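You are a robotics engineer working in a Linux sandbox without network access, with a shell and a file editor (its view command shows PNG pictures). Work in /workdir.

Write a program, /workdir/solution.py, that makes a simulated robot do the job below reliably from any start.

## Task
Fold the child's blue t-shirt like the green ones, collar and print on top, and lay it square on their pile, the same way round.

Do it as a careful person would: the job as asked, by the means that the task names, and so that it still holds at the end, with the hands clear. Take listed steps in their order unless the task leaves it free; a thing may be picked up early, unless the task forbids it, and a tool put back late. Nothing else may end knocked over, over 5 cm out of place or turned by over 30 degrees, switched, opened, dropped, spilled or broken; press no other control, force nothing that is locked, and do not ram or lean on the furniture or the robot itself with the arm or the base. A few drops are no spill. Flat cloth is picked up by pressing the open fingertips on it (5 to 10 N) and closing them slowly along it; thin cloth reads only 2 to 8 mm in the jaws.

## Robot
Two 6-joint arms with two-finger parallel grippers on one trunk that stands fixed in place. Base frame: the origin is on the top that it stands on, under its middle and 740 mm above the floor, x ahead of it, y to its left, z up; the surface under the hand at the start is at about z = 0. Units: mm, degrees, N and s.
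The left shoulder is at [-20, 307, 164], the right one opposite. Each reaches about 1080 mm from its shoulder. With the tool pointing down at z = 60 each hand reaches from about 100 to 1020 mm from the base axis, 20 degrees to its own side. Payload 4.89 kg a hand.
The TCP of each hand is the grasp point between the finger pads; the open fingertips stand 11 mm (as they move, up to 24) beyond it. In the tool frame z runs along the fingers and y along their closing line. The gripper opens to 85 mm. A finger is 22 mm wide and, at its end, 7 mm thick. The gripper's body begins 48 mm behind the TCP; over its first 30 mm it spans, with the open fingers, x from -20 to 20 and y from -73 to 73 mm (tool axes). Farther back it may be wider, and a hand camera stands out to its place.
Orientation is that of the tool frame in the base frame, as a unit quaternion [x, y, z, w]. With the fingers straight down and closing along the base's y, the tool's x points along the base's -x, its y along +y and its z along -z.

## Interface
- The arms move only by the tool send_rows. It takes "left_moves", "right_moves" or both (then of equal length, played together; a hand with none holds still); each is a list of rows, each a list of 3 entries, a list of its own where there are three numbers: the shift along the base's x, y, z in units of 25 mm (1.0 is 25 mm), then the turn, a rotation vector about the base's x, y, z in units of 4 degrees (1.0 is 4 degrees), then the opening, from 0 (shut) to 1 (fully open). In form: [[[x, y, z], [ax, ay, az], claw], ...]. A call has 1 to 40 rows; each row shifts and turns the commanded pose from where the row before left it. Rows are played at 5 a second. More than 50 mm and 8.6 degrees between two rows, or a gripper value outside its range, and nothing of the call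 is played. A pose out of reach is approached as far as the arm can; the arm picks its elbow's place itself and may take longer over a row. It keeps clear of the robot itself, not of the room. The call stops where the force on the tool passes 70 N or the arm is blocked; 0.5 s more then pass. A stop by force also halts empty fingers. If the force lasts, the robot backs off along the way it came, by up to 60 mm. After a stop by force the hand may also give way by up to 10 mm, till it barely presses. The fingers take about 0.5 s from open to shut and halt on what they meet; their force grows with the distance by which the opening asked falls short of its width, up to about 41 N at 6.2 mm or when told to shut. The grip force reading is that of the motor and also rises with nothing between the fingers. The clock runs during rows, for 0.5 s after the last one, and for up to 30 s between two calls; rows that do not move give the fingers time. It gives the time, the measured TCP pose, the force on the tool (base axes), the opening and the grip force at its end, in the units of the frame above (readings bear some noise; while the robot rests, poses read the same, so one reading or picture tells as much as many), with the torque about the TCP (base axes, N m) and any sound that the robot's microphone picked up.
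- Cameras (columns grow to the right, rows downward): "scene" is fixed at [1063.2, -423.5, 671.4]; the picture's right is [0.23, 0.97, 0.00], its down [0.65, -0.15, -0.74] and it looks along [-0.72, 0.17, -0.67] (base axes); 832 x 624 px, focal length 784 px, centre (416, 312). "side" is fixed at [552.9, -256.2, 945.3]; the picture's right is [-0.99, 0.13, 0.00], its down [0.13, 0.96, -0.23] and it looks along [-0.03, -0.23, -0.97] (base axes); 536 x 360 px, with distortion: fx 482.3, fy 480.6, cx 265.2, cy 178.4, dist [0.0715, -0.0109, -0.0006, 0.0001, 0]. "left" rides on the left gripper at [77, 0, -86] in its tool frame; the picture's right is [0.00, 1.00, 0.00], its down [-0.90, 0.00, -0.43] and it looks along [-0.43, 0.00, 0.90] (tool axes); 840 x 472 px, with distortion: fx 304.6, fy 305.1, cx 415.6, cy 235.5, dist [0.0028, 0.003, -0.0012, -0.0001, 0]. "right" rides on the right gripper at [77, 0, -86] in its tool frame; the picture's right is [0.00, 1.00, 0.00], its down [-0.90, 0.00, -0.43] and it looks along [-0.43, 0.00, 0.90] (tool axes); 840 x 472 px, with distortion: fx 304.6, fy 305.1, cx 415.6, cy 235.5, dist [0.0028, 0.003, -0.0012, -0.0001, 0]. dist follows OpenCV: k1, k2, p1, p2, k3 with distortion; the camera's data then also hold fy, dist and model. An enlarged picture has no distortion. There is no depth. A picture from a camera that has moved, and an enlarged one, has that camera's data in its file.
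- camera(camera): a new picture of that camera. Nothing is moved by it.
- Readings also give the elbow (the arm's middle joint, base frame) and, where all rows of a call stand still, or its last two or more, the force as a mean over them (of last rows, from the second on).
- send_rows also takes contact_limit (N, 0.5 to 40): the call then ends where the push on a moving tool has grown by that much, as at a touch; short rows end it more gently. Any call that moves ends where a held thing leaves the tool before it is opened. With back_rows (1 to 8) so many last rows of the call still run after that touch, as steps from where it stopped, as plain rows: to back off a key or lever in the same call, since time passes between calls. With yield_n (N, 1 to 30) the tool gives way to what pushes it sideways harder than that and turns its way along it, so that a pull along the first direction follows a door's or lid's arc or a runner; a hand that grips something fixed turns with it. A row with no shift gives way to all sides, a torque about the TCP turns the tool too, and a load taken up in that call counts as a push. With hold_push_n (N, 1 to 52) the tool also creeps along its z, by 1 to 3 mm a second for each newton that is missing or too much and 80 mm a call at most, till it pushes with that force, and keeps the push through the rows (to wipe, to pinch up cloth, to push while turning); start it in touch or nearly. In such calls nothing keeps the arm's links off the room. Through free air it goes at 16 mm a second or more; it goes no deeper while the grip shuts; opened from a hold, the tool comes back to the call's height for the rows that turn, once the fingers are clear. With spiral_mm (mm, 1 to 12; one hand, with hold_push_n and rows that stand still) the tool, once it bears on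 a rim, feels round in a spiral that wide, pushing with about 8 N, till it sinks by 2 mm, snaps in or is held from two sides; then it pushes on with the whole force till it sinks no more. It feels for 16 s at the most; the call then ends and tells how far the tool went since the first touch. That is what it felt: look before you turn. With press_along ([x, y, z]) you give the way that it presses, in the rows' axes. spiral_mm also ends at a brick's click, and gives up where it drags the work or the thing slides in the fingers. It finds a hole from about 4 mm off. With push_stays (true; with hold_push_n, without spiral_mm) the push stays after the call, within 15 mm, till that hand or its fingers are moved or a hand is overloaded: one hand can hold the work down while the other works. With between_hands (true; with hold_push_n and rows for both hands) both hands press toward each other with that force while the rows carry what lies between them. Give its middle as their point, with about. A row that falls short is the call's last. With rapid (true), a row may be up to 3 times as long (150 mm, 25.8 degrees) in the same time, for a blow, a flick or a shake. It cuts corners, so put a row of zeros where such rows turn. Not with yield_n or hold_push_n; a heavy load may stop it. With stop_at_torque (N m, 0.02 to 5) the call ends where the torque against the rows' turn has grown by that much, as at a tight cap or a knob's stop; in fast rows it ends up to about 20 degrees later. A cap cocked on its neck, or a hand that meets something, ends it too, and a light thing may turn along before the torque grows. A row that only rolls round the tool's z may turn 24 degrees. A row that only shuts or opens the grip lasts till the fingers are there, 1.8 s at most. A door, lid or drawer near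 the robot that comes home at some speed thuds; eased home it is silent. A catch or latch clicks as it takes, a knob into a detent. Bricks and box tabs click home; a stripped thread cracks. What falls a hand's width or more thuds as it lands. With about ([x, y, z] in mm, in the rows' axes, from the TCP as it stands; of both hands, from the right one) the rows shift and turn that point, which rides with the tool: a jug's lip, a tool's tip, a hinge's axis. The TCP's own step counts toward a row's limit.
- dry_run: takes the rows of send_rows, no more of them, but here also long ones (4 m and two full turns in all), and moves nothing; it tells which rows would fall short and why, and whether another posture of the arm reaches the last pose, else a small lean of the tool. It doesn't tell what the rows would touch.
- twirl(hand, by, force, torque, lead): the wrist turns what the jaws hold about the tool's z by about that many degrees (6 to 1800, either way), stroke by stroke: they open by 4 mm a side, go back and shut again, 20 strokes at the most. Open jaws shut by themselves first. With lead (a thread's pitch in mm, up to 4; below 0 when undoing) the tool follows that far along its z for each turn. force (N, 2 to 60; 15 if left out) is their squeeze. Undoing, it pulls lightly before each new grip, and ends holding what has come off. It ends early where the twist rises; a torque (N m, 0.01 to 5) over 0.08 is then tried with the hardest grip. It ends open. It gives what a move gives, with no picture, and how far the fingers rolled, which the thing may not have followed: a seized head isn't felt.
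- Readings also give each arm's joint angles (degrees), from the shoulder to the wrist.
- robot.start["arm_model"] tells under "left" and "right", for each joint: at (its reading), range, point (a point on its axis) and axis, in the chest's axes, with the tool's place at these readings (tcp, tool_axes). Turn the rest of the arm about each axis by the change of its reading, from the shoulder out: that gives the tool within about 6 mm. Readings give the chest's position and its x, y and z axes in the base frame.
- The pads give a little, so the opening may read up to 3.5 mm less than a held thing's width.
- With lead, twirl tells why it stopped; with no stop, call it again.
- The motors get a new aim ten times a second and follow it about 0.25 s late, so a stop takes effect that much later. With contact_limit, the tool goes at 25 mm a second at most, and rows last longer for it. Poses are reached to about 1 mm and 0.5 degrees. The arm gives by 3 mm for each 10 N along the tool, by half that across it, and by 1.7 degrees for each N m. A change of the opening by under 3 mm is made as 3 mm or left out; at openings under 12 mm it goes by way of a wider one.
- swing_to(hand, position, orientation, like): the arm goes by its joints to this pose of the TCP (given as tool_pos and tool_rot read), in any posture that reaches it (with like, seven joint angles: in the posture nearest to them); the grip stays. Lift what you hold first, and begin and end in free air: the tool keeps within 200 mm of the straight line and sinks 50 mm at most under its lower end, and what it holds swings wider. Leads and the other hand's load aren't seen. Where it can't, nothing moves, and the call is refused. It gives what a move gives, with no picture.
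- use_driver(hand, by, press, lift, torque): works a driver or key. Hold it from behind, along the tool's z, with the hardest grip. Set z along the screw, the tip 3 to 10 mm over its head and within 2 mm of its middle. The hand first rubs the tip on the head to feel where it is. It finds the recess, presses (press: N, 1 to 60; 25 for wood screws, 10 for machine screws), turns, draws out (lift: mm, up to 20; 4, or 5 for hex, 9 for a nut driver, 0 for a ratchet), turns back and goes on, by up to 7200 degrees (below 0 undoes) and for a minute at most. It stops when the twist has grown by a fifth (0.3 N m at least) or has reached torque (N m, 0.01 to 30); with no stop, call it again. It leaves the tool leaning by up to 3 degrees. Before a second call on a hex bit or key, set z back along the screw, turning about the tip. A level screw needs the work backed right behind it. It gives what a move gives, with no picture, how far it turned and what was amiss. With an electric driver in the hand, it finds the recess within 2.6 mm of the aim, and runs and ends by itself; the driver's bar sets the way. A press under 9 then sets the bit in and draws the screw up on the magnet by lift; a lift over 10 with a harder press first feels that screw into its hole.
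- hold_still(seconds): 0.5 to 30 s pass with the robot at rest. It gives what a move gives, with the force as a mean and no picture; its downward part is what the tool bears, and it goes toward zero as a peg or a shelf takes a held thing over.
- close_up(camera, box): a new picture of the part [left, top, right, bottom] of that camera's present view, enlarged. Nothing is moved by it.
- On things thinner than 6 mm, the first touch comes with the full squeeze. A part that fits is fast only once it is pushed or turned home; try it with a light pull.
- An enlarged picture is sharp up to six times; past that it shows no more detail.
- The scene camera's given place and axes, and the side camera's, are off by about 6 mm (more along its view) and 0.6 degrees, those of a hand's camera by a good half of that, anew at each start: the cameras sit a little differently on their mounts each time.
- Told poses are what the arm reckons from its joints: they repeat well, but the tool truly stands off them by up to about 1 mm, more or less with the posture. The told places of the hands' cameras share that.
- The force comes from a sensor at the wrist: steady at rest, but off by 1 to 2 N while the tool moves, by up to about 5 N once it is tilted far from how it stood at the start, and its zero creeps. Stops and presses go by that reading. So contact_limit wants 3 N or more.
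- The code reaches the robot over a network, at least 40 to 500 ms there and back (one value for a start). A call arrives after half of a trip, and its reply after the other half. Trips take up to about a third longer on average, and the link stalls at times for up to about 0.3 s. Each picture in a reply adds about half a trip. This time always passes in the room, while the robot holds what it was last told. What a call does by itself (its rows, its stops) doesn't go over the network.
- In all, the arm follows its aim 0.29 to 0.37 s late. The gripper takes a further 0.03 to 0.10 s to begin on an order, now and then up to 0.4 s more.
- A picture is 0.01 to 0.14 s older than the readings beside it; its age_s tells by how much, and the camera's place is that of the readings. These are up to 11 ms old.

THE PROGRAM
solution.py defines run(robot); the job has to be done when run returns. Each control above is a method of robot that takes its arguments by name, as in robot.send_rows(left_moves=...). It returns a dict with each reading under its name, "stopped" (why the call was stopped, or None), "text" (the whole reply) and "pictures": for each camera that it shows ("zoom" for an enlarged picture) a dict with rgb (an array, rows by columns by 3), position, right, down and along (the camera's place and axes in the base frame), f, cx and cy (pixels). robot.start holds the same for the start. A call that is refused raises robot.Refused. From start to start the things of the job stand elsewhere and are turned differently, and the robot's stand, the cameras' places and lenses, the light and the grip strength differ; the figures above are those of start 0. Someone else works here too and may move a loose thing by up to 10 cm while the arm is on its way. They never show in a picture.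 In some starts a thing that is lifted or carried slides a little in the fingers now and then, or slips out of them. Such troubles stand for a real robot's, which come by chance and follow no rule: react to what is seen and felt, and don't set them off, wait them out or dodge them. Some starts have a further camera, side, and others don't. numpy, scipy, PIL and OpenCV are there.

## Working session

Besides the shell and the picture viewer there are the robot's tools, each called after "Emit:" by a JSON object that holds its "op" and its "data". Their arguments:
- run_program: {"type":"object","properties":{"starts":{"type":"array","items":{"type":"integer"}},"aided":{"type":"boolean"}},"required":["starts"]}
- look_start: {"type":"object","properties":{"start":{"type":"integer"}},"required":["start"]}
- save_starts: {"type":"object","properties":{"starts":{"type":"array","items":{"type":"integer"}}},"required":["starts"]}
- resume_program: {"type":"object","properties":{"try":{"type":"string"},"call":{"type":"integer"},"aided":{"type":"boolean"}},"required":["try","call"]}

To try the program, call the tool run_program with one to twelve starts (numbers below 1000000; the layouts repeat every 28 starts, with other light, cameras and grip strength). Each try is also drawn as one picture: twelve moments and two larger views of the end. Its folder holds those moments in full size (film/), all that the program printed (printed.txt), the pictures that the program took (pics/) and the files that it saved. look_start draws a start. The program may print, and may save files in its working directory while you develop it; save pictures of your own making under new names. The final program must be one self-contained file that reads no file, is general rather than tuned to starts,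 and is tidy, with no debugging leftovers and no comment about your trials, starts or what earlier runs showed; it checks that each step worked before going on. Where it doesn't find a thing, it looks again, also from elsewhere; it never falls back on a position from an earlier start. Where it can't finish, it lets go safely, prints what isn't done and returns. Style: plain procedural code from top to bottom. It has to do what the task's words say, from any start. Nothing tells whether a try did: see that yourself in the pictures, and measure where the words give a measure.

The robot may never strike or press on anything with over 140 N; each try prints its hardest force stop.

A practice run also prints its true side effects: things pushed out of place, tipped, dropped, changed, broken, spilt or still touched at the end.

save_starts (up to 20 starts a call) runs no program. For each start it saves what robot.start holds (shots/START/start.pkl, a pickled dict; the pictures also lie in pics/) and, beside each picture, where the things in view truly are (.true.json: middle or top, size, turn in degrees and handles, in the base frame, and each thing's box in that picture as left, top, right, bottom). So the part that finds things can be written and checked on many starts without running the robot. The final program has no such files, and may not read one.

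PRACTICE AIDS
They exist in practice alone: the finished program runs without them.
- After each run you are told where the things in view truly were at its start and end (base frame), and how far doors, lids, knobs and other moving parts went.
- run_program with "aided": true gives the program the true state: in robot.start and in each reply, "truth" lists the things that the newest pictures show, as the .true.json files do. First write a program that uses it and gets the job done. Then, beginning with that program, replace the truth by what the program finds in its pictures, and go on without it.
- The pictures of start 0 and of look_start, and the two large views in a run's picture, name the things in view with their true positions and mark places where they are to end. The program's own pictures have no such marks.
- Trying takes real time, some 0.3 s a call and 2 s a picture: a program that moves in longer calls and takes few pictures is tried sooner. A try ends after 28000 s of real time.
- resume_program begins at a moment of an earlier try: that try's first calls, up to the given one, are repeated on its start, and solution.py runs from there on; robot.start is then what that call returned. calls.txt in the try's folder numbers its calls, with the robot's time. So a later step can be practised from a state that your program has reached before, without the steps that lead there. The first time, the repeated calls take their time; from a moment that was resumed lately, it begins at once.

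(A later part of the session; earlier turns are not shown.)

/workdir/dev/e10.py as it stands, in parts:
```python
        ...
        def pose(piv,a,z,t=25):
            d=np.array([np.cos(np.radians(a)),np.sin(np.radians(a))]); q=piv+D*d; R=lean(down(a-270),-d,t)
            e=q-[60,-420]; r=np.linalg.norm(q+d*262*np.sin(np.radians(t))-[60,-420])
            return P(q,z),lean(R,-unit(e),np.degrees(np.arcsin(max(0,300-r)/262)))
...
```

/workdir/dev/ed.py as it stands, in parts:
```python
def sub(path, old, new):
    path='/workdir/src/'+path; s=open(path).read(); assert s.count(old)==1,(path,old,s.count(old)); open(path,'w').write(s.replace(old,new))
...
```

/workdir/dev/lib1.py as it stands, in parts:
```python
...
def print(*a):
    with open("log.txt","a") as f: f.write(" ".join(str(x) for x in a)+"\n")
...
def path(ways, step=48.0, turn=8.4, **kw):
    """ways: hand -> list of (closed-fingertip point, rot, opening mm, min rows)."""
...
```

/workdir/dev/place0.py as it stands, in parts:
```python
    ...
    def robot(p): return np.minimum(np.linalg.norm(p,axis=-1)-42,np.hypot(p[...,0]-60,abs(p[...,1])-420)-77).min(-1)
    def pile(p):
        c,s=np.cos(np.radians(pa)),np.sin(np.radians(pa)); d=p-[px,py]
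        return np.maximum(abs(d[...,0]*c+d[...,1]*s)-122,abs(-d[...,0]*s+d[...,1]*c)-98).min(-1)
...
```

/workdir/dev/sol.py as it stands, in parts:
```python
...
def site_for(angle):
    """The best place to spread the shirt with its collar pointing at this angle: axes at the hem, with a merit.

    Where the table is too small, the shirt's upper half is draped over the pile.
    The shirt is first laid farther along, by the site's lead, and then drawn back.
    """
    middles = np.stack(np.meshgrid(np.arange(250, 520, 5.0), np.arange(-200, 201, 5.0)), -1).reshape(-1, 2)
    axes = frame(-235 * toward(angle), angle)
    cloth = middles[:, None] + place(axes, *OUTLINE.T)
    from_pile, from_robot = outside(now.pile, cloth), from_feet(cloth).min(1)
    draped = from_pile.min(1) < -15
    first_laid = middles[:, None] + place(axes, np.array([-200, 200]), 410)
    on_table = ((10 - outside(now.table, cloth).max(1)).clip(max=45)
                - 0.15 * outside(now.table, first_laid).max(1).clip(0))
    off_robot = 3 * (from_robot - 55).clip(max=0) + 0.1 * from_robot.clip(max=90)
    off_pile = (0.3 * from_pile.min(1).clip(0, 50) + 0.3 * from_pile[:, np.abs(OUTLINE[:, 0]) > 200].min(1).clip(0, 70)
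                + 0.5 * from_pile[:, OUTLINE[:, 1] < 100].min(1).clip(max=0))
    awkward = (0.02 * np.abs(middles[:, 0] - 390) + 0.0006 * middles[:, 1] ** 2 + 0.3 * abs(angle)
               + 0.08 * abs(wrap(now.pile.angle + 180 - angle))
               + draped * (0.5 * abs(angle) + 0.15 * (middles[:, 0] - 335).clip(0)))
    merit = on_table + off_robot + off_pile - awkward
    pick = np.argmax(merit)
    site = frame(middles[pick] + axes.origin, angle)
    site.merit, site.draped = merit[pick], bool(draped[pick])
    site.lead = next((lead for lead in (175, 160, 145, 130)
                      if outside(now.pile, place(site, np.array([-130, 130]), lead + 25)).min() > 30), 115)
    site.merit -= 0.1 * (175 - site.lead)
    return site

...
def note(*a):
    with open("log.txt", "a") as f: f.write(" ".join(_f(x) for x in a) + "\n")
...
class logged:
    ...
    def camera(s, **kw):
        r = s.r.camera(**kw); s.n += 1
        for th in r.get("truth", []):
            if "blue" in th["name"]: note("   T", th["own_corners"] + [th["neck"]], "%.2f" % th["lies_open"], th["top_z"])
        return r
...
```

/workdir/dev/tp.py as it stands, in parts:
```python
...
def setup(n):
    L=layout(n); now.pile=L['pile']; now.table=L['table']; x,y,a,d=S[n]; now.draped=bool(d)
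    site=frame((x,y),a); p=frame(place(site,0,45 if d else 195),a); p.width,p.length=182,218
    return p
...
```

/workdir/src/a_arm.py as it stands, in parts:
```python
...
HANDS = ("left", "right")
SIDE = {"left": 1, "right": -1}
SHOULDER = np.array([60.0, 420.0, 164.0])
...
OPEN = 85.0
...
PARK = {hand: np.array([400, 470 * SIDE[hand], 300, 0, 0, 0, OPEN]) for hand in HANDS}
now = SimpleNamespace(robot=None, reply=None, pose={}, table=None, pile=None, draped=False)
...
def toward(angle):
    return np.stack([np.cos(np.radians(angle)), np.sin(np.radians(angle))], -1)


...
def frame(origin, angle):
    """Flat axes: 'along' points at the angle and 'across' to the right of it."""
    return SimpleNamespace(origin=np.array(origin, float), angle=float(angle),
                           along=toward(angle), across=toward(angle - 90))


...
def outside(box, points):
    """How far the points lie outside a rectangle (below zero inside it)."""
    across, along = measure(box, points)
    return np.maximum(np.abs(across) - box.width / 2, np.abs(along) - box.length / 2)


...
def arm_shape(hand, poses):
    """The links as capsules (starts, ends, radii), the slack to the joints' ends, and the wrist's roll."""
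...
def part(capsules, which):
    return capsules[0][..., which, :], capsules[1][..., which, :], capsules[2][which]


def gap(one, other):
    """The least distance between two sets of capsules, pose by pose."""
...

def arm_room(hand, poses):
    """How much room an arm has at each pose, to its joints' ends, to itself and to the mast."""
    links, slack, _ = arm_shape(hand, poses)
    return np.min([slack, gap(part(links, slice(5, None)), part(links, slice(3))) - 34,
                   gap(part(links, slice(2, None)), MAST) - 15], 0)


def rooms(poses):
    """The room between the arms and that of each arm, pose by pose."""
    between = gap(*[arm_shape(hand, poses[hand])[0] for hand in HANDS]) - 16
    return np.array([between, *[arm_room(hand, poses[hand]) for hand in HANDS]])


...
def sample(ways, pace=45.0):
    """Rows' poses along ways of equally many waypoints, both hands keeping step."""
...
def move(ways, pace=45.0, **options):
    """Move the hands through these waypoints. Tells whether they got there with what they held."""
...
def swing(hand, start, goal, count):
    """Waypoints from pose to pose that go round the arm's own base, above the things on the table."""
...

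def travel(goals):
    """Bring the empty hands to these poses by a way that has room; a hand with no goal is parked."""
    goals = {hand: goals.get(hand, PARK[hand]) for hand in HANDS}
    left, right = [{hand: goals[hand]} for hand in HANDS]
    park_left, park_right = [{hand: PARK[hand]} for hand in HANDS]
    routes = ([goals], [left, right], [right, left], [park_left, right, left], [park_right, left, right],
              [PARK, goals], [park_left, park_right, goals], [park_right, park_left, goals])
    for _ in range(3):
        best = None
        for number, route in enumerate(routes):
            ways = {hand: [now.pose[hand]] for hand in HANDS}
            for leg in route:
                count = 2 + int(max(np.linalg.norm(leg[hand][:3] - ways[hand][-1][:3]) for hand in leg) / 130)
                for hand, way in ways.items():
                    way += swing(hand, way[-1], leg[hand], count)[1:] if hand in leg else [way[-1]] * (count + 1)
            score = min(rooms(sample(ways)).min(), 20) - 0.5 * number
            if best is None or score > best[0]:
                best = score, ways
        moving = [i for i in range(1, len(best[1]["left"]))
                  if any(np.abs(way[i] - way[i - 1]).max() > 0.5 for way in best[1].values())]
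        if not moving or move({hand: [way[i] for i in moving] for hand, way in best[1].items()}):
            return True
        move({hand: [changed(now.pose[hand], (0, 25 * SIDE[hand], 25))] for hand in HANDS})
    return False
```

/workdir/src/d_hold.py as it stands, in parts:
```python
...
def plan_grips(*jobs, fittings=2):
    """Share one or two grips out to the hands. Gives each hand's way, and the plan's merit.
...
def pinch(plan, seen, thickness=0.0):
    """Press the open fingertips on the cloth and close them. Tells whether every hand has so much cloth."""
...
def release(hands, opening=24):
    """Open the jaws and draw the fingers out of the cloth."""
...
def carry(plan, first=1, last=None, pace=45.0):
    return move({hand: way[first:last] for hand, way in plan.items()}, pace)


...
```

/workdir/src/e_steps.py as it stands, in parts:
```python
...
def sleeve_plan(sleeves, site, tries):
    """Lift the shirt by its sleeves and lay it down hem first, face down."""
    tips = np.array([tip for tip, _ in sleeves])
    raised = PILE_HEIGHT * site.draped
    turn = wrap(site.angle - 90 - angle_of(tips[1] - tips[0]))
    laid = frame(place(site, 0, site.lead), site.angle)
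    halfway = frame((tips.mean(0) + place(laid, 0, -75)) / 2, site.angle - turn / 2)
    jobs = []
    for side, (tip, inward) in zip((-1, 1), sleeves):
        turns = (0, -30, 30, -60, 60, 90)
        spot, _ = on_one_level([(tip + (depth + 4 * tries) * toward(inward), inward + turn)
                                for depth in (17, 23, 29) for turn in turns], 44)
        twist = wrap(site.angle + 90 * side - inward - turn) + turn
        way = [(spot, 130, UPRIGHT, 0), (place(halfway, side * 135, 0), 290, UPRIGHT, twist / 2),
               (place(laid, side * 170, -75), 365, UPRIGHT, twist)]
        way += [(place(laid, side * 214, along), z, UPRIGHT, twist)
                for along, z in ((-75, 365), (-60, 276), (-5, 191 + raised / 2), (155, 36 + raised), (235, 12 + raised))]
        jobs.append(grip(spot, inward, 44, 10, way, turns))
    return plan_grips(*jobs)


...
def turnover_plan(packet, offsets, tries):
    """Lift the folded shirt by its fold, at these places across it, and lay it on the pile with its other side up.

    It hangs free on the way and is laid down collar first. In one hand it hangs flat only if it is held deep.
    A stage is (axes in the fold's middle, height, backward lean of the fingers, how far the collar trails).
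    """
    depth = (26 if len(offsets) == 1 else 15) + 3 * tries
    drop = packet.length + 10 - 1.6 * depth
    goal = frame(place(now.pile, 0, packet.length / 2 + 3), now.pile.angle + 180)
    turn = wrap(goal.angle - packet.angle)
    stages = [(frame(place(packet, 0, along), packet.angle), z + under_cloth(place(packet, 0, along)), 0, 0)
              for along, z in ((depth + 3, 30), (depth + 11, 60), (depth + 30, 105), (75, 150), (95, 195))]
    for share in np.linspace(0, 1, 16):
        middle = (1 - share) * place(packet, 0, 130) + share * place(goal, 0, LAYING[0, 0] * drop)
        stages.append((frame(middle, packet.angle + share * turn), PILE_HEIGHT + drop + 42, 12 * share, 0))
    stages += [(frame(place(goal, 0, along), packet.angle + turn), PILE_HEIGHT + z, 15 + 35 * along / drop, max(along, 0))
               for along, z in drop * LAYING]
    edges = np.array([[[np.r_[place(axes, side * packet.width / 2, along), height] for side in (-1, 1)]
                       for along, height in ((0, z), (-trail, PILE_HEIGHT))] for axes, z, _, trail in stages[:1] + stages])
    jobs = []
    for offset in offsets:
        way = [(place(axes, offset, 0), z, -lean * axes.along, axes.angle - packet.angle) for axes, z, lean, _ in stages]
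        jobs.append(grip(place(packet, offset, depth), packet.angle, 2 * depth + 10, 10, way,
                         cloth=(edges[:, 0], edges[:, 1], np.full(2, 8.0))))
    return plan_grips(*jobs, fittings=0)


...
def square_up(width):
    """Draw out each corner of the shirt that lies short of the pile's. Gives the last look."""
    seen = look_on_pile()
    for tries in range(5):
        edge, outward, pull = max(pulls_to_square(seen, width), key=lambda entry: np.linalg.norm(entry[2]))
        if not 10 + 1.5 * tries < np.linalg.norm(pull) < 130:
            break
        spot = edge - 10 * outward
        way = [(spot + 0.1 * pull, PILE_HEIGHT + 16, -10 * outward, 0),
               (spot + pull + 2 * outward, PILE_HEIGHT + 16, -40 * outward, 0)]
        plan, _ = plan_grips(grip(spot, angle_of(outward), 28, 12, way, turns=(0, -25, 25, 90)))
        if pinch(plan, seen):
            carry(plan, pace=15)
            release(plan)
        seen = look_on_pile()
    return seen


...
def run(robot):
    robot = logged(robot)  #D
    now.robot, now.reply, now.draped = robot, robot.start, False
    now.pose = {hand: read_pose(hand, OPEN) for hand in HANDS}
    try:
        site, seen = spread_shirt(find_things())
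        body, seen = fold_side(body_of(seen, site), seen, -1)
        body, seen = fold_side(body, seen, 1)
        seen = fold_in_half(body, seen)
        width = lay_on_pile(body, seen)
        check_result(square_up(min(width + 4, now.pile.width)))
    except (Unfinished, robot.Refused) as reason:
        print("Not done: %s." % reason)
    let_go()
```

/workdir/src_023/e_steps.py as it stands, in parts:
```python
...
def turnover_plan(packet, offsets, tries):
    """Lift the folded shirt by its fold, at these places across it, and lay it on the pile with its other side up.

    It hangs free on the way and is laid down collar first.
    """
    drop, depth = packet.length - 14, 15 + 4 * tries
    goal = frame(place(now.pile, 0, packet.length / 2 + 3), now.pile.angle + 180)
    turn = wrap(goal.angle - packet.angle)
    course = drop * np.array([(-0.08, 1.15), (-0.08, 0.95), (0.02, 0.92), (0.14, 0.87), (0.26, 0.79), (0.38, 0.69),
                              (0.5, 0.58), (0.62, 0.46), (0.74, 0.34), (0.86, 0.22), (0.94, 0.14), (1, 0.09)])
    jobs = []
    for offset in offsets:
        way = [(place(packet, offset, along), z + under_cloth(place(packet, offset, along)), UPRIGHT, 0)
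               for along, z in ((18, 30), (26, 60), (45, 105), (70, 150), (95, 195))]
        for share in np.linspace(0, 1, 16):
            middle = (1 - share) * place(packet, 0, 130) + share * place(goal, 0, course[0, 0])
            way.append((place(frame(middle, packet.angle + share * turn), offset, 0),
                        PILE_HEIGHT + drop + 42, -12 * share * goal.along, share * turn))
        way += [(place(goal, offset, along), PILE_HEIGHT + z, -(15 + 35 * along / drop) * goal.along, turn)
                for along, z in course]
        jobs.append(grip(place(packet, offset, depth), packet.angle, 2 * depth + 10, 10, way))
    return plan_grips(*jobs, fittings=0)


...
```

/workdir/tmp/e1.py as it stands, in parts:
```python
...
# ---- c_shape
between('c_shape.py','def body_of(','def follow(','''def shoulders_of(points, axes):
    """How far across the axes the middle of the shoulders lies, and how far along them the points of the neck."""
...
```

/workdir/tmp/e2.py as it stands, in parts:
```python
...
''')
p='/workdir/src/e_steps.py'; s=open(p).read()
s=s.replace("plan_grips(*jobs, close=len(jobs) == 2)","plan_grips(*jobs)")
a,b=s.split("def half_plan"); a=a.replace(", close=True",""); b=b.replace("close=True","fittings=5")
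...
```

View /workdir/tmp/m.jpg

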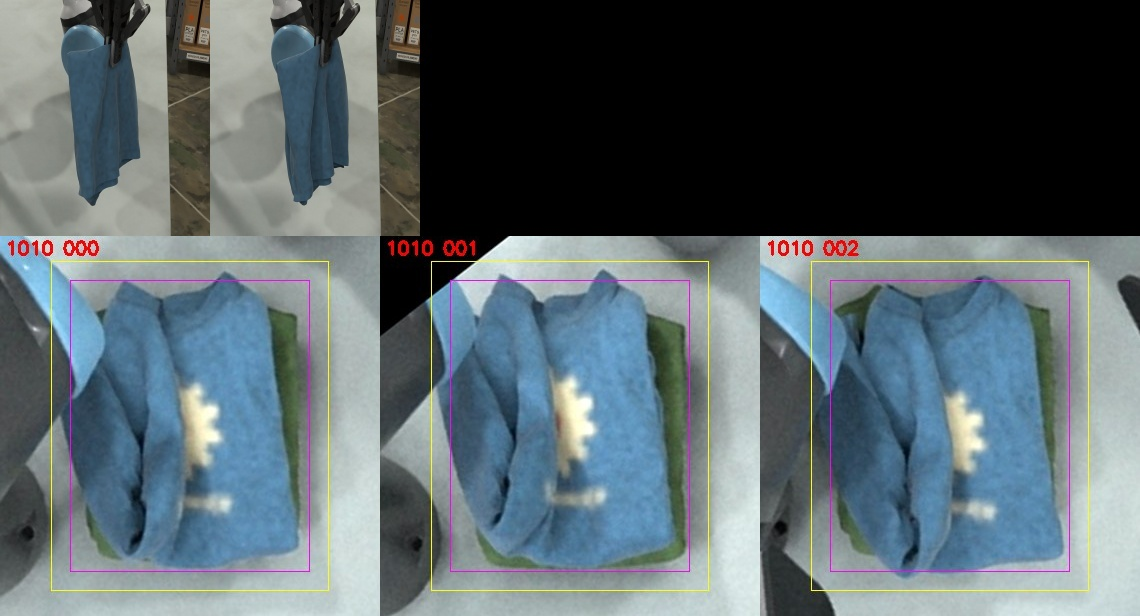

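```bash
cd /workdir; export OMP_NUM_THREADS=1 OPENBLAS_NUM_THREADS=1; cat > exp/watch.py <<'E'
packet=frame((255,110),12); packet.width,packet.length=182,223
plan,_=turnover_plan(packet,[0],-1)
globals()["still_there"]=lambda *a:True
if pinch(plan,None):
    carry(plan,1,22,22)
    move({"left":swing("left",now.pose["left"],np.array([480,-60,170,25,-38,-18,85.]),4)[1:]})
    n=len(plan["right"])
    for i in (22,24,26,27,28,29,30,31,33):
        carry(plan,j+1 if i>22 else 22,i+1,22); j=i
        note("at",i,now.pose["right"]); robot.camera(camera="left"); robot.camera(camera="right")
    release(plan); robot.camera(camera="left"); robot.camera(camera="right")
E
python dev/rs.py 023 1010 exp/watch.py
```

```text
(no output)
```

Emit:
{"op": "resume_program", "data": {"try": "023_start1010", "call": 87, "aided": true}}

```text
start 1010: the program ran to its end; ended at 240 s after 39 calls; force stops 0; side effects: child tee is still touched; picture: runs/030_start1010/film.png
truly, at the start (base frame, mm): blue t-shirt middle [356.0, 7.0, 21.0], its own corners (two of the hem, then the upper outer ends) [[320.0, -14.0, 3.0], [325.0, -38.0, 2.0], [428.0, -57.0, 1.0], [219.0, 4.0, 2.0]], the middle of its top edge [324.0, 44.0, 1.0], 28% lying open
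truly, at the end (base frame, mm): blue t-shirt middle [128.0, -227.0, 61.0], its own corners (two of the hem, then the upper outer ends) [[17.0, -230.0, 46.0], [93.0, -151.0, 63.0], [88.0, -246.0, 74.0], [140.0, -186.0, 63.0]], the middle of its top edge [34.0, -163.0, 46.0], 24% lying open; folded green t-shirt middle [119.0, -208.0, 31.0], turned 55.0 degrees; folded green t-shirt middle [103.0, -209.0, 10.0], turned 52.0 degrees
```

```bash
cd /workdir; export OMP_NUM_THREADS=1 OPENBLAS_NUM_THREADS=1; cut -c1-170 runs/030*/log.txt | uniq; python - <<'E'
import cv2,glob,numpy as np
L=sorted(glob.glob('/workdir/runs/030*/pics/*left.png'))[-10:]; R=sorted(glob.glob('/workdir/runs/030*/pics/*right.png'))[-10:]
ims=[cv2.resize(cv2.imread(f)[0:300,230:610],(380,300)) for f in L]+[cv2.resize(cv2.imread(f)[:,130:710],(380,300)) for f in R]
cv2.imwrite('/workdir/tmp/m.jpg',np.vstack([np.hstack(ims[i:i+5]) for i in range(0,20,5)]))
E
```

```text
plan 14 (right (277 115 10 102 0.0 0.0 56) (185 -259 60 52 -43 28 0.0))
  #1 t=196.4 real 6 (l (400 469 324) w84.8 F (0.8 -0.1 0.1) off0) (r (278 115 100) w56.3 F (0.7 -0.1 0.5) off0) 
dry every row is in reach
  #3 t=197.9 real 5 (r (278 114 30) w56.3 F (0.4 -0.5 1.3) off1) 
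  #4 t=199.2 real 11 (r (278 114 28) w56.3 F (-0.2 -0.3 3.0) off1) 
  #5 t=200.8 real 14 (r (278 114 27) w56.9 F (0.6 -0.4 6.0) off0) 
  #6 t=206.9 real 59 (r (278 115 31) w7.6 F (1.6 -0.3 7.1) off0) 
  #7 t=215.6 real 79 (r (117 -60 304) w6.8 F (1.2 -0.3 -0.4) off1) 
  #8 t=218.0 real 26 (r (20 -133 303) w4.9 F (1.4 -0.1 -0.3) off1) 
  #9 t=221.9 real 101 (l (494 -54 188) w84.8 F (1.1 0.3 -0.5) off1) 
  #10 t=222.8 real 24 (r (20 -133 291) w4.9 F (0.7 -0.4 -0.8) off2) 
at 22 (17 -130 268 52 -10 7.4 0.0)
   T ((-7.0 -177 96) (42 -117 99) (-20 -152 174) (36 -97 188) (2.0 -123 81)) 0.11 297
   T ((-7.0 -177 96) (42 -117 99) (-20 -153 174) (36 -97 188) (3.0 -123 81)) 0.11 297
  #13 t=224.7 real 29 (r (37 -146 245) w4.9 F (0.6 0.5 -0.4) off1) 
at 24 (33 -142 223 52 -12 10 0.0)
   T ((-1.0 -185 47) (51 -123 53) (-7.0 -161 129) (48 -107 142) (13 -128 37)) 0.10 251
   T ((0.0 -185 47) (58 -130 53) (-7.0 -162 129) (50 -108 142) (12 -127 37)) 0.11 251
  #16 t=226.9 real 11 (r (75 -170 219) w4.9 F (0.7 -0.6 -0.5) off2) 
at 26 (70 -170 197 52 -16 -1.0 0.0)
   T ((1.0 -192 43) (66 -139 43) (15 -188 114) (71 -138 112) (16 -138 27)) 0.11 229
  #19 t=228.6 real 8 (r (95 -182 200) w4.9 F (0.1 -0.9 0.0) off2) 
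at 27 (89 -185 177 52 -17 -6.2 0.0)
   T ((3.0 -193 43) (66 -135 44) (25 -201 102) (80 -150 93) (16 -138 24)) 0.13 211
   T ((3.0 -193 43) (66 -134 44) (25 -201 102) (80 -150 93) (16 -138 24)) 0.13 211
  #22 t=230.2 real 14 (r (114 -194 178) w4.9 F (0.4 -0.3 0.5) off1) 
at 28 (107 -199 156 52 -19 -11 0.0)
   T ((4.0 -193 43) (66 -134 44) (34 -210 92) (85 -158 80) (15 -138 24)) 0.14 196
   T ((4.0 -193 43) (66 -134 44) (33 -210 92) (85 -158 80) (15 -138 24)) 0.14 196
  #25 t=232.0 real 10 (r (134 -210 154) w4.9 F (0.6 -0.9 -0.2) off1) 
at 29 (126 -213 132 52 -22 -8.9 0.0)
   T ((4.0 -195 43) (66 -133 46) (39 -220 88) (92 -161 76) (12 -140 24)) 0.16 180
  #28 t=233.7 real 9 (r (155 -227 130) w4.3 F (0.9 -0.2 -0.1) off1) 
at 30 (145 -228 109 52 -27 -2.5 0.0)
   T ((5.0 -197 44) (67 -130 53) (49 -223 87) (103 -166 74) (9.0 -143 28)) 0.18 168
  #31 t=235.7 real 17 (r (178 -247 102) w4.3 F (0.8 0.1 -0.1) off1) 
at 31 (163 -242 85 52 -41 12 0.0)
   T ((10 -211 47) (76 -142 57) (70 -225 83) (118 -173 69) (15 -148 41)) 0.21 150
  #34 t=237.6 real 14 (r (200 -270 74) w4.3 F (0.9 -0.3 0.7) off1) 
at 33 (185 -259 60 52 -43 28 0.0)
   T ((18 -224 49) (95 -152 64) (90 -241 76) (140 -186 63) (34 -162 46)) 0.22 123
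   T ((17 -224 49) (95 -152 64) (90 -241 76) (140 -186 63) (34 -162 46)) 0.22 123
  #37 t=239.8 real 14 (r (222 -278 153) w24.5 F (1.6 0.1 0.5) off2) 
   T ((17 -230 46) (93 -151 63) (88 -246 74) (140 -186 63) (34 -163 46)) 0.24 119
```

View /workdir/tmp/m.jpg

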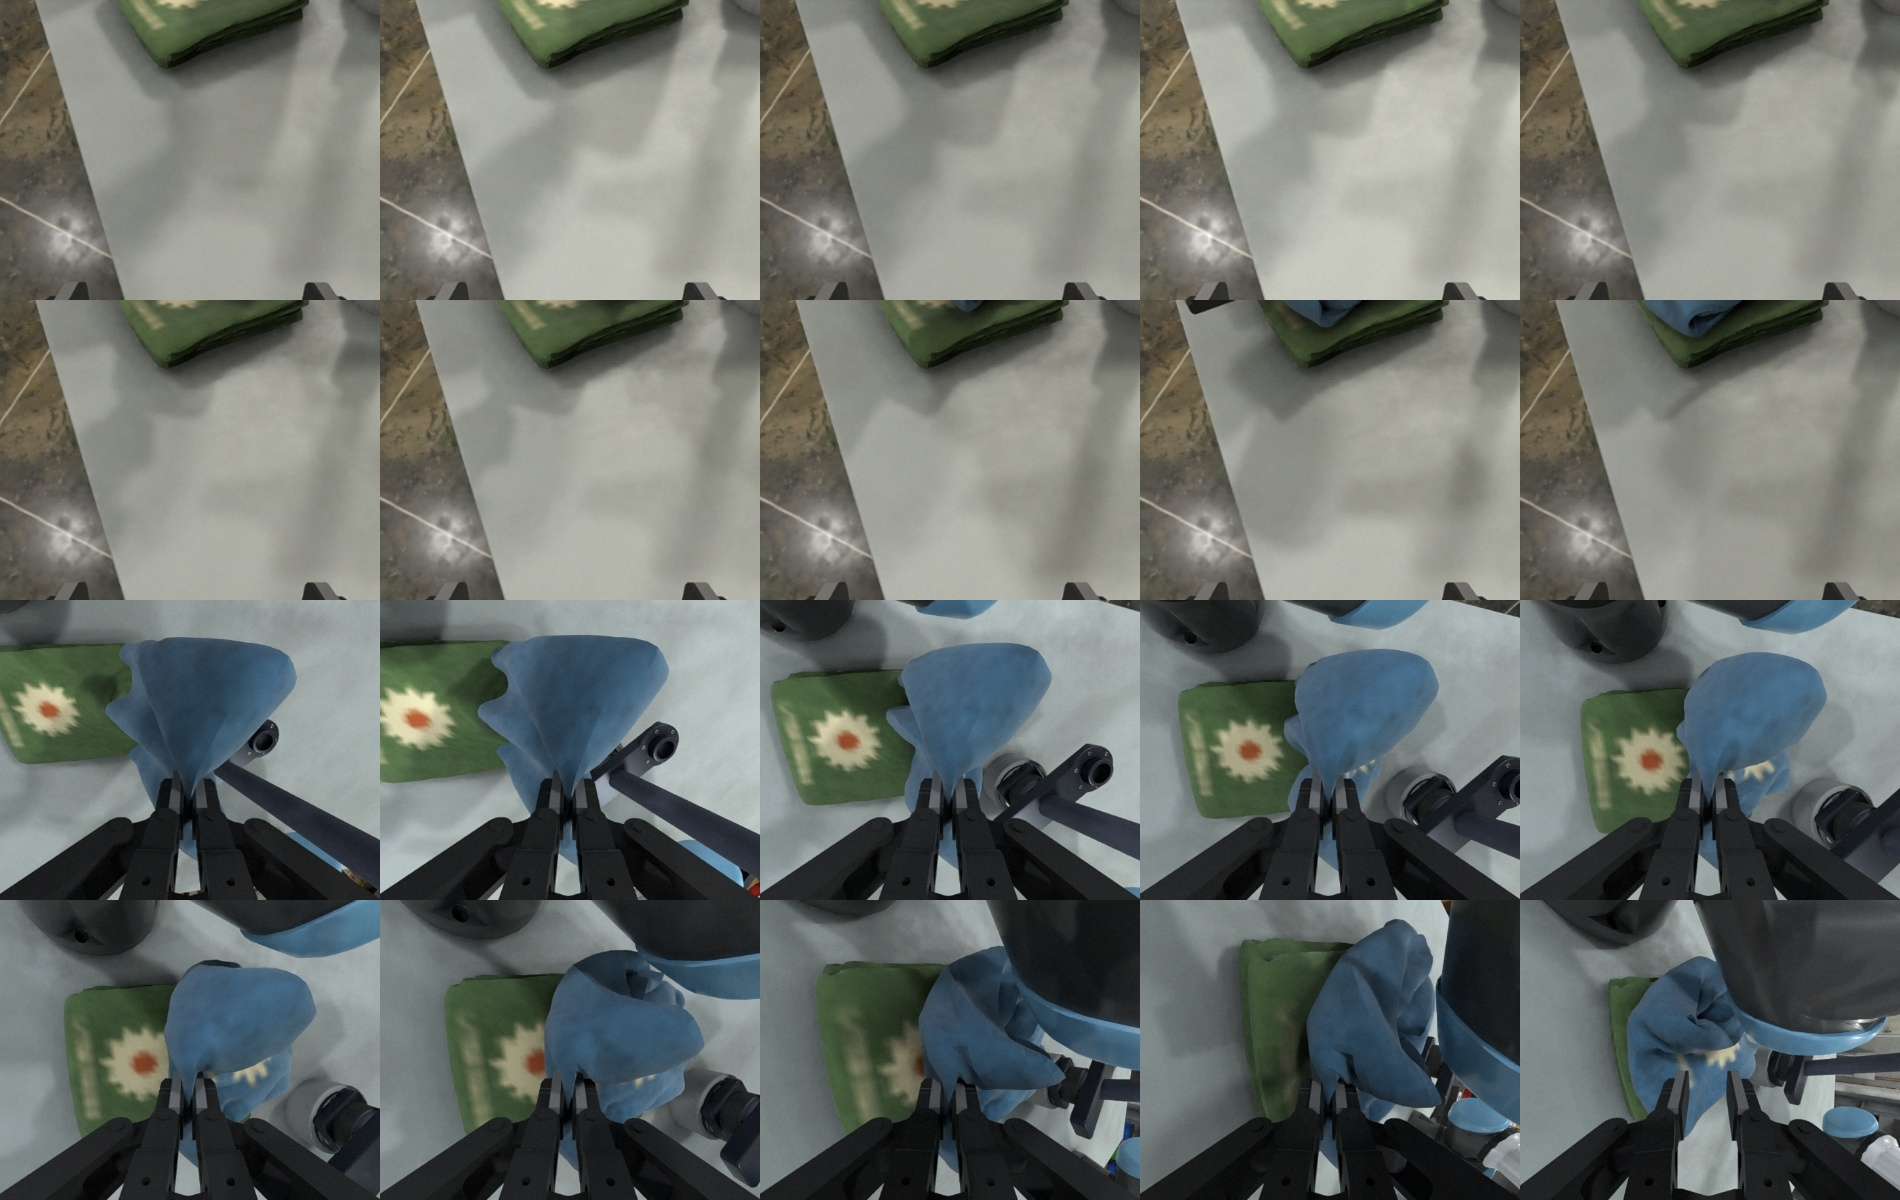

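```bash
cd /workdir; export OMP_NUM_THREADS=1 OPENBLAS_NUM_THREADS=1; grep -n "PARK" src/*.py dev/*.py | cut -c1-170
```

```text
src/a_arm.py:29:PARK = {hand: np.array([400, 470 * SIDE[hand], 300, 0, 0, 0, OPEN]) for hand in HANDS}
src/a_arm.py:289:    goals = {hand: goals.get(hand, PARK[hand]) for hand in HANDS}
src/a_arm.py:291:    park_left, park_right = [{hand: PARK[hand]} for hand in HANDS]
src/a_arm.py:293:              [PARK, goals], [park_left, park_right, goals], [park_right, park_left, goals])
src/d_hold.py:68:    poses = sample({hand: plan.get(hand, [PARK[hand]] * count) for hand in HANDS}, 20)
dev/diag.py:5:    ways={h:np.array(plan.get(h,[PARK[h]]*n)) for h in HANDS}
dev/sol.py:29:PARK = {hand: np.array([400, 470 * SIDE[hand], 300, 0, 0, 0, OPEN]) for hand in HANDS}
dev/sol.py:289:    goals = {hand: goals.get(hand, PARK[hand]) for hand in HANDS}
dev/sol.py:291:    park_left, park_right = [{hand: PARK[hand]} for hand in HANDS]
dev/sol.py:293:              [PARK, goals], [park_left, park_right, goals], [park_right, park_left, goals])
dev/sol.py:746:    poses = sample({hand: plan.get(hand, [PARK[hand]] * count) for hand in HANDS}, 20)
dev/tp.py:21:        out.append(min(gap(part(arm_shape(h,(w if h==hand else PARK[h])[None])[0],slice(5)),(st[None],en[None],np.zeros(3)))[0] for h in HANDS))
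```

```bash
cd /workdir; export OMP_NUM_THREADS=1 OPENBLAS_NUM_THREADS=1; python - <<'E'
import sys; sys.path.insert(0,'dev')
from ed import *
sub('a_arm.py','PARK = {hand: np.array([400, 470 * SIDE[hand], 300, 0, 0, 0, OPEN]) for hand in HANDS}\n','')
sub('a_arm.py','''def arm_room(hand, poses):''','''def padded(links):
    """The links with the margins that the robot keeps round them."""
    return links[0], links[1], links[2] + np.where(np.arange(len(links[2])) < 3, 26, 8)


def arm_room(hand, poses):''')
sub('a_arm.py','gap(part(links, slice(5, None)), part(links, slice(3))) - 34,','gap(part(padded(links), slice(5, None)), part(padded(links), slice(3))),')
sub('a_arm.py','gap(*[arm_shape(hand, poses[hand])[0] for hand in HANDS]) - 16','gap(*[padded(arm_shape(hand, poses[hand])[0]) for hand in HANDS])')
sub('a_arm.py','''def travel(goals):''','''def parked(hand):
    """Where an idle hand waits: ahead of its base, or so far aside that its shoulder is clear of the pile."""
    for bearing in SIDE[hand] * np.array([8, 40, 80]):
        pose = np.r_[SHOULDER[:2] * [1, SIDE[hand]] + 345 * toward(bearing), 300, bearing, 0, 0, OPEN]
        shoulder_end = arm_shape(hand, pose[None])[0][1][0, 1, :2]
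        if now.pile is None or outside(now.pile, shoulder_end) > 90:
            break
    return pose


def travel(goals):''')
sub('a_arm.py','''    goals = {hand: goals.get(hand, PARK[hand]) for hand in HANDS}
''','''    park = {hand: parked(hand) for hand in HANDS}
    goals = {**park, **goals}
''')
sub('a_arm.py','[{hand: PARK[hand]} for hand in HANDS]','[{hand: park[hand]} for hand in HANDS]')
sub('a_arm.py','[PARK, goals]','[park, goals]')
sub('d_hold.py','plan.get(hand, [PARK[hand]] * count)','plan[hand] if hand in plan else [parked(hand)] * count')
sub('e_steps.py','''    It hangs free on the way and is laid down collar first. In one hand it hangs flat only if it is held deep.
''','''    It hangs free on the way and is laid down collar first.
''')
sub('e_steps.py','''    depth = (26 if len(offsets) == 1 else 15) + 3 * tries
    drop = packet.length + 10 - 1.6 * depth
''','''    drop, depth = packet.length - 14, 15 + 2 * tries
''')
sub('e_steps.py',"((depth + 3, 30), (depth + 11, 60), (depth + 30, 105), (75, 150), (95, 195))","((18, 30), (26, 60), (45, 105), (70, 150), (95, 195))")
sub('e_steps.py',"plan_grips(*jobs, fittings=0)","plan_grips(*jobs)")
sub('e_steps.py',"if not 10 + 1.5 * tries <","if not 14 + tries <")
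sub('e_steps.py',"    now.robot, now.reply, now.draped = robot, robot.start, False","    now.robot, now.reply, now.pile, now.draped = robot, robot.start, None, False")
sub('c_shape.py','''    off_robot = 3 * (from_robot - 55).clip(max=0) + 0.1 * from_robot.clip(max=90)
''','''    from_arms = np.linalg.norm(np.abs(cloth) - SHOULDER[:2], axis=-1).min(1)
    off_robot = 3 * (from_robot - 55).clip(max=0) + 0.1 * from_robot.clip(max=90) + 0.4 * (from_arms - 215).clip(max=0)
''')
E
sed -i 's/PARK\[h\]/parked(h)/' dev/tp.py dev/diag.py
python dev/build.py /workdir/dev/sol.py
cat > dev/tp2.py <<'E'
from tp import *
for n in [int(a) for a in sys.argv[1:] if a[0]!='-'] or range(28):
    p=setup(n); t=time.time(); plan,m=sol.turnover_plan(p,np.array([-65,65]),0); p1,m1=sol.turnover_plan(p,[0],0)
    sm=sample(plan,20)
    print(n,'two %.0f room %s cpu %.0f'%(m,rooms(sm).min(1).astype(int),time.time()-t),'maxlean',[int(np.linalg.norm(w[:,4:6],axis=1).max()) for w in plan.values()],'first',[int(np.linalg.norm(w[0,4:6])) for w in plan.values()],'one',list(p1),'%.0f'%m1,flush=True)
E
cd dev; (python tp2.py 0 1 2 3 4 5 6 7 8 9 10 11 12 13 > ../tmp/a.txt & python tp2.py 14 15 16 17 18 19 20 21 22 23 24 25 26 27 > ../tmp/b.txt; wait); cat ../tmp/a.txt ../tmp/b.txt
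```

```text
/workdir/dev/sol.py 1291 lines
0 two -16 room [17 -1 34] cpu 11 maxlean [63, 46] first [1, 4] one ['right'] 17
1 two -2 room [17 17 17] cpu 10 maxlean [36, 48] first [1, 21] one ['right'] 15
2 two -204 room [-66  41  10] cpu 10 maxlean [50, 40] first [0, 0] one ['right'] 10
3 two 8 room [25 17 16] cpu 6 maxlean [24, 39] first [0, 0] one ['right'] 17
4 two 3 room [17 16 14] cpu 10 maxlean [43, 40] first [1, 4] one ['right'] 15
5 two 15 room [24 70 14] cpu 2 maxlean [50, 41] first [0, 0] one ['left'] 17
6 two 15 room [29 55 51] cpu 1 maxlean [50, 50] first [0, 0] one ['left'] 16
7 two -1 room [17 11 52] cpu 10 maxlean [62, 50] first [1, 4] one ['right'] 18
8 two 0 room [17 17 16] cpu 10 maxlean [24, 42] first [1, 21] one ['right'] 15
9 two 15 room [29 54 19] cpu 2 maxlean [50, 50] first [0, 0] one ['left'] 17
10 two -2 room [17 17 41] cpu 10 maxlean [43, 42] first [1, 21] one ['right'] 15
11 two 0 room [16 17 47] cpu 11 maxlean [35, 32] first [1, 21] one ['right'] 15
12 two 15 room [29 63 33] cpu 2 maxlean [50, 50] first [0, 0] one ['left'] 16
13 two -2 room [17 16 55] cpu 11 maxlean [48, 46] first [1, 21] one ['right'] 16
14 two -275 room [ 18 -85  21] cpu 10 maxlean [67, 32] first [0, 4] one ['right'] 18
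15 two 15 room [18 44 57] cpu 4 maxlean [49, 49] first [0, 0] one ['left'] 17
16 two 8 room [ 18 134  17] cpu 10 maxlean [51, 29] first [0, 0] one ['left'] 18
17 two 5 room [17 17 28] cpu 11 maxlean [37, 45] first [1, 4] one ['right'] 17
18 two 13 room [18 63 17] cpu 4 maxlean [45, 37] first [0, 0] one ['left'] 16
19 two -0 room [16 17 27] cpu 11 maxlean [39, 42] first [1, 21] one ['right'] 12
20 two 12 room [15 63 11] cpu 2 maxlean [50, 47] first [0, 0] one ['left'] 16
21 two 15 room [29 54 23] cpu 2 maxlean [50, 50] first [0, 0] one ['left'] 17
22 two 15 room [18 63 15] cpu 2 maxlean [49, 45] first [0, 0] one ['left'] 16
23 two 15 room [18 44 31] cpu 4 maxlean [50, 50] first [0, 0] one ['left'] 17
24 two 8 room [17 17 19] cpu 6 maxlean [38, 32] first [0, 0] one ['right'] 15
25 two 15 room [21 48 21] cpu 2 maxlean [50, 50] first [0, 0] one ['left'] 17
26 two 4 room [18 17 11] cpu 10 maxlean [31, 34] first [0, 0] one ['right'] 16
27 two 15 room [29 57 36] cpu 2 maxlean [50, 50] first [0, 0] one ['left'] 16
```

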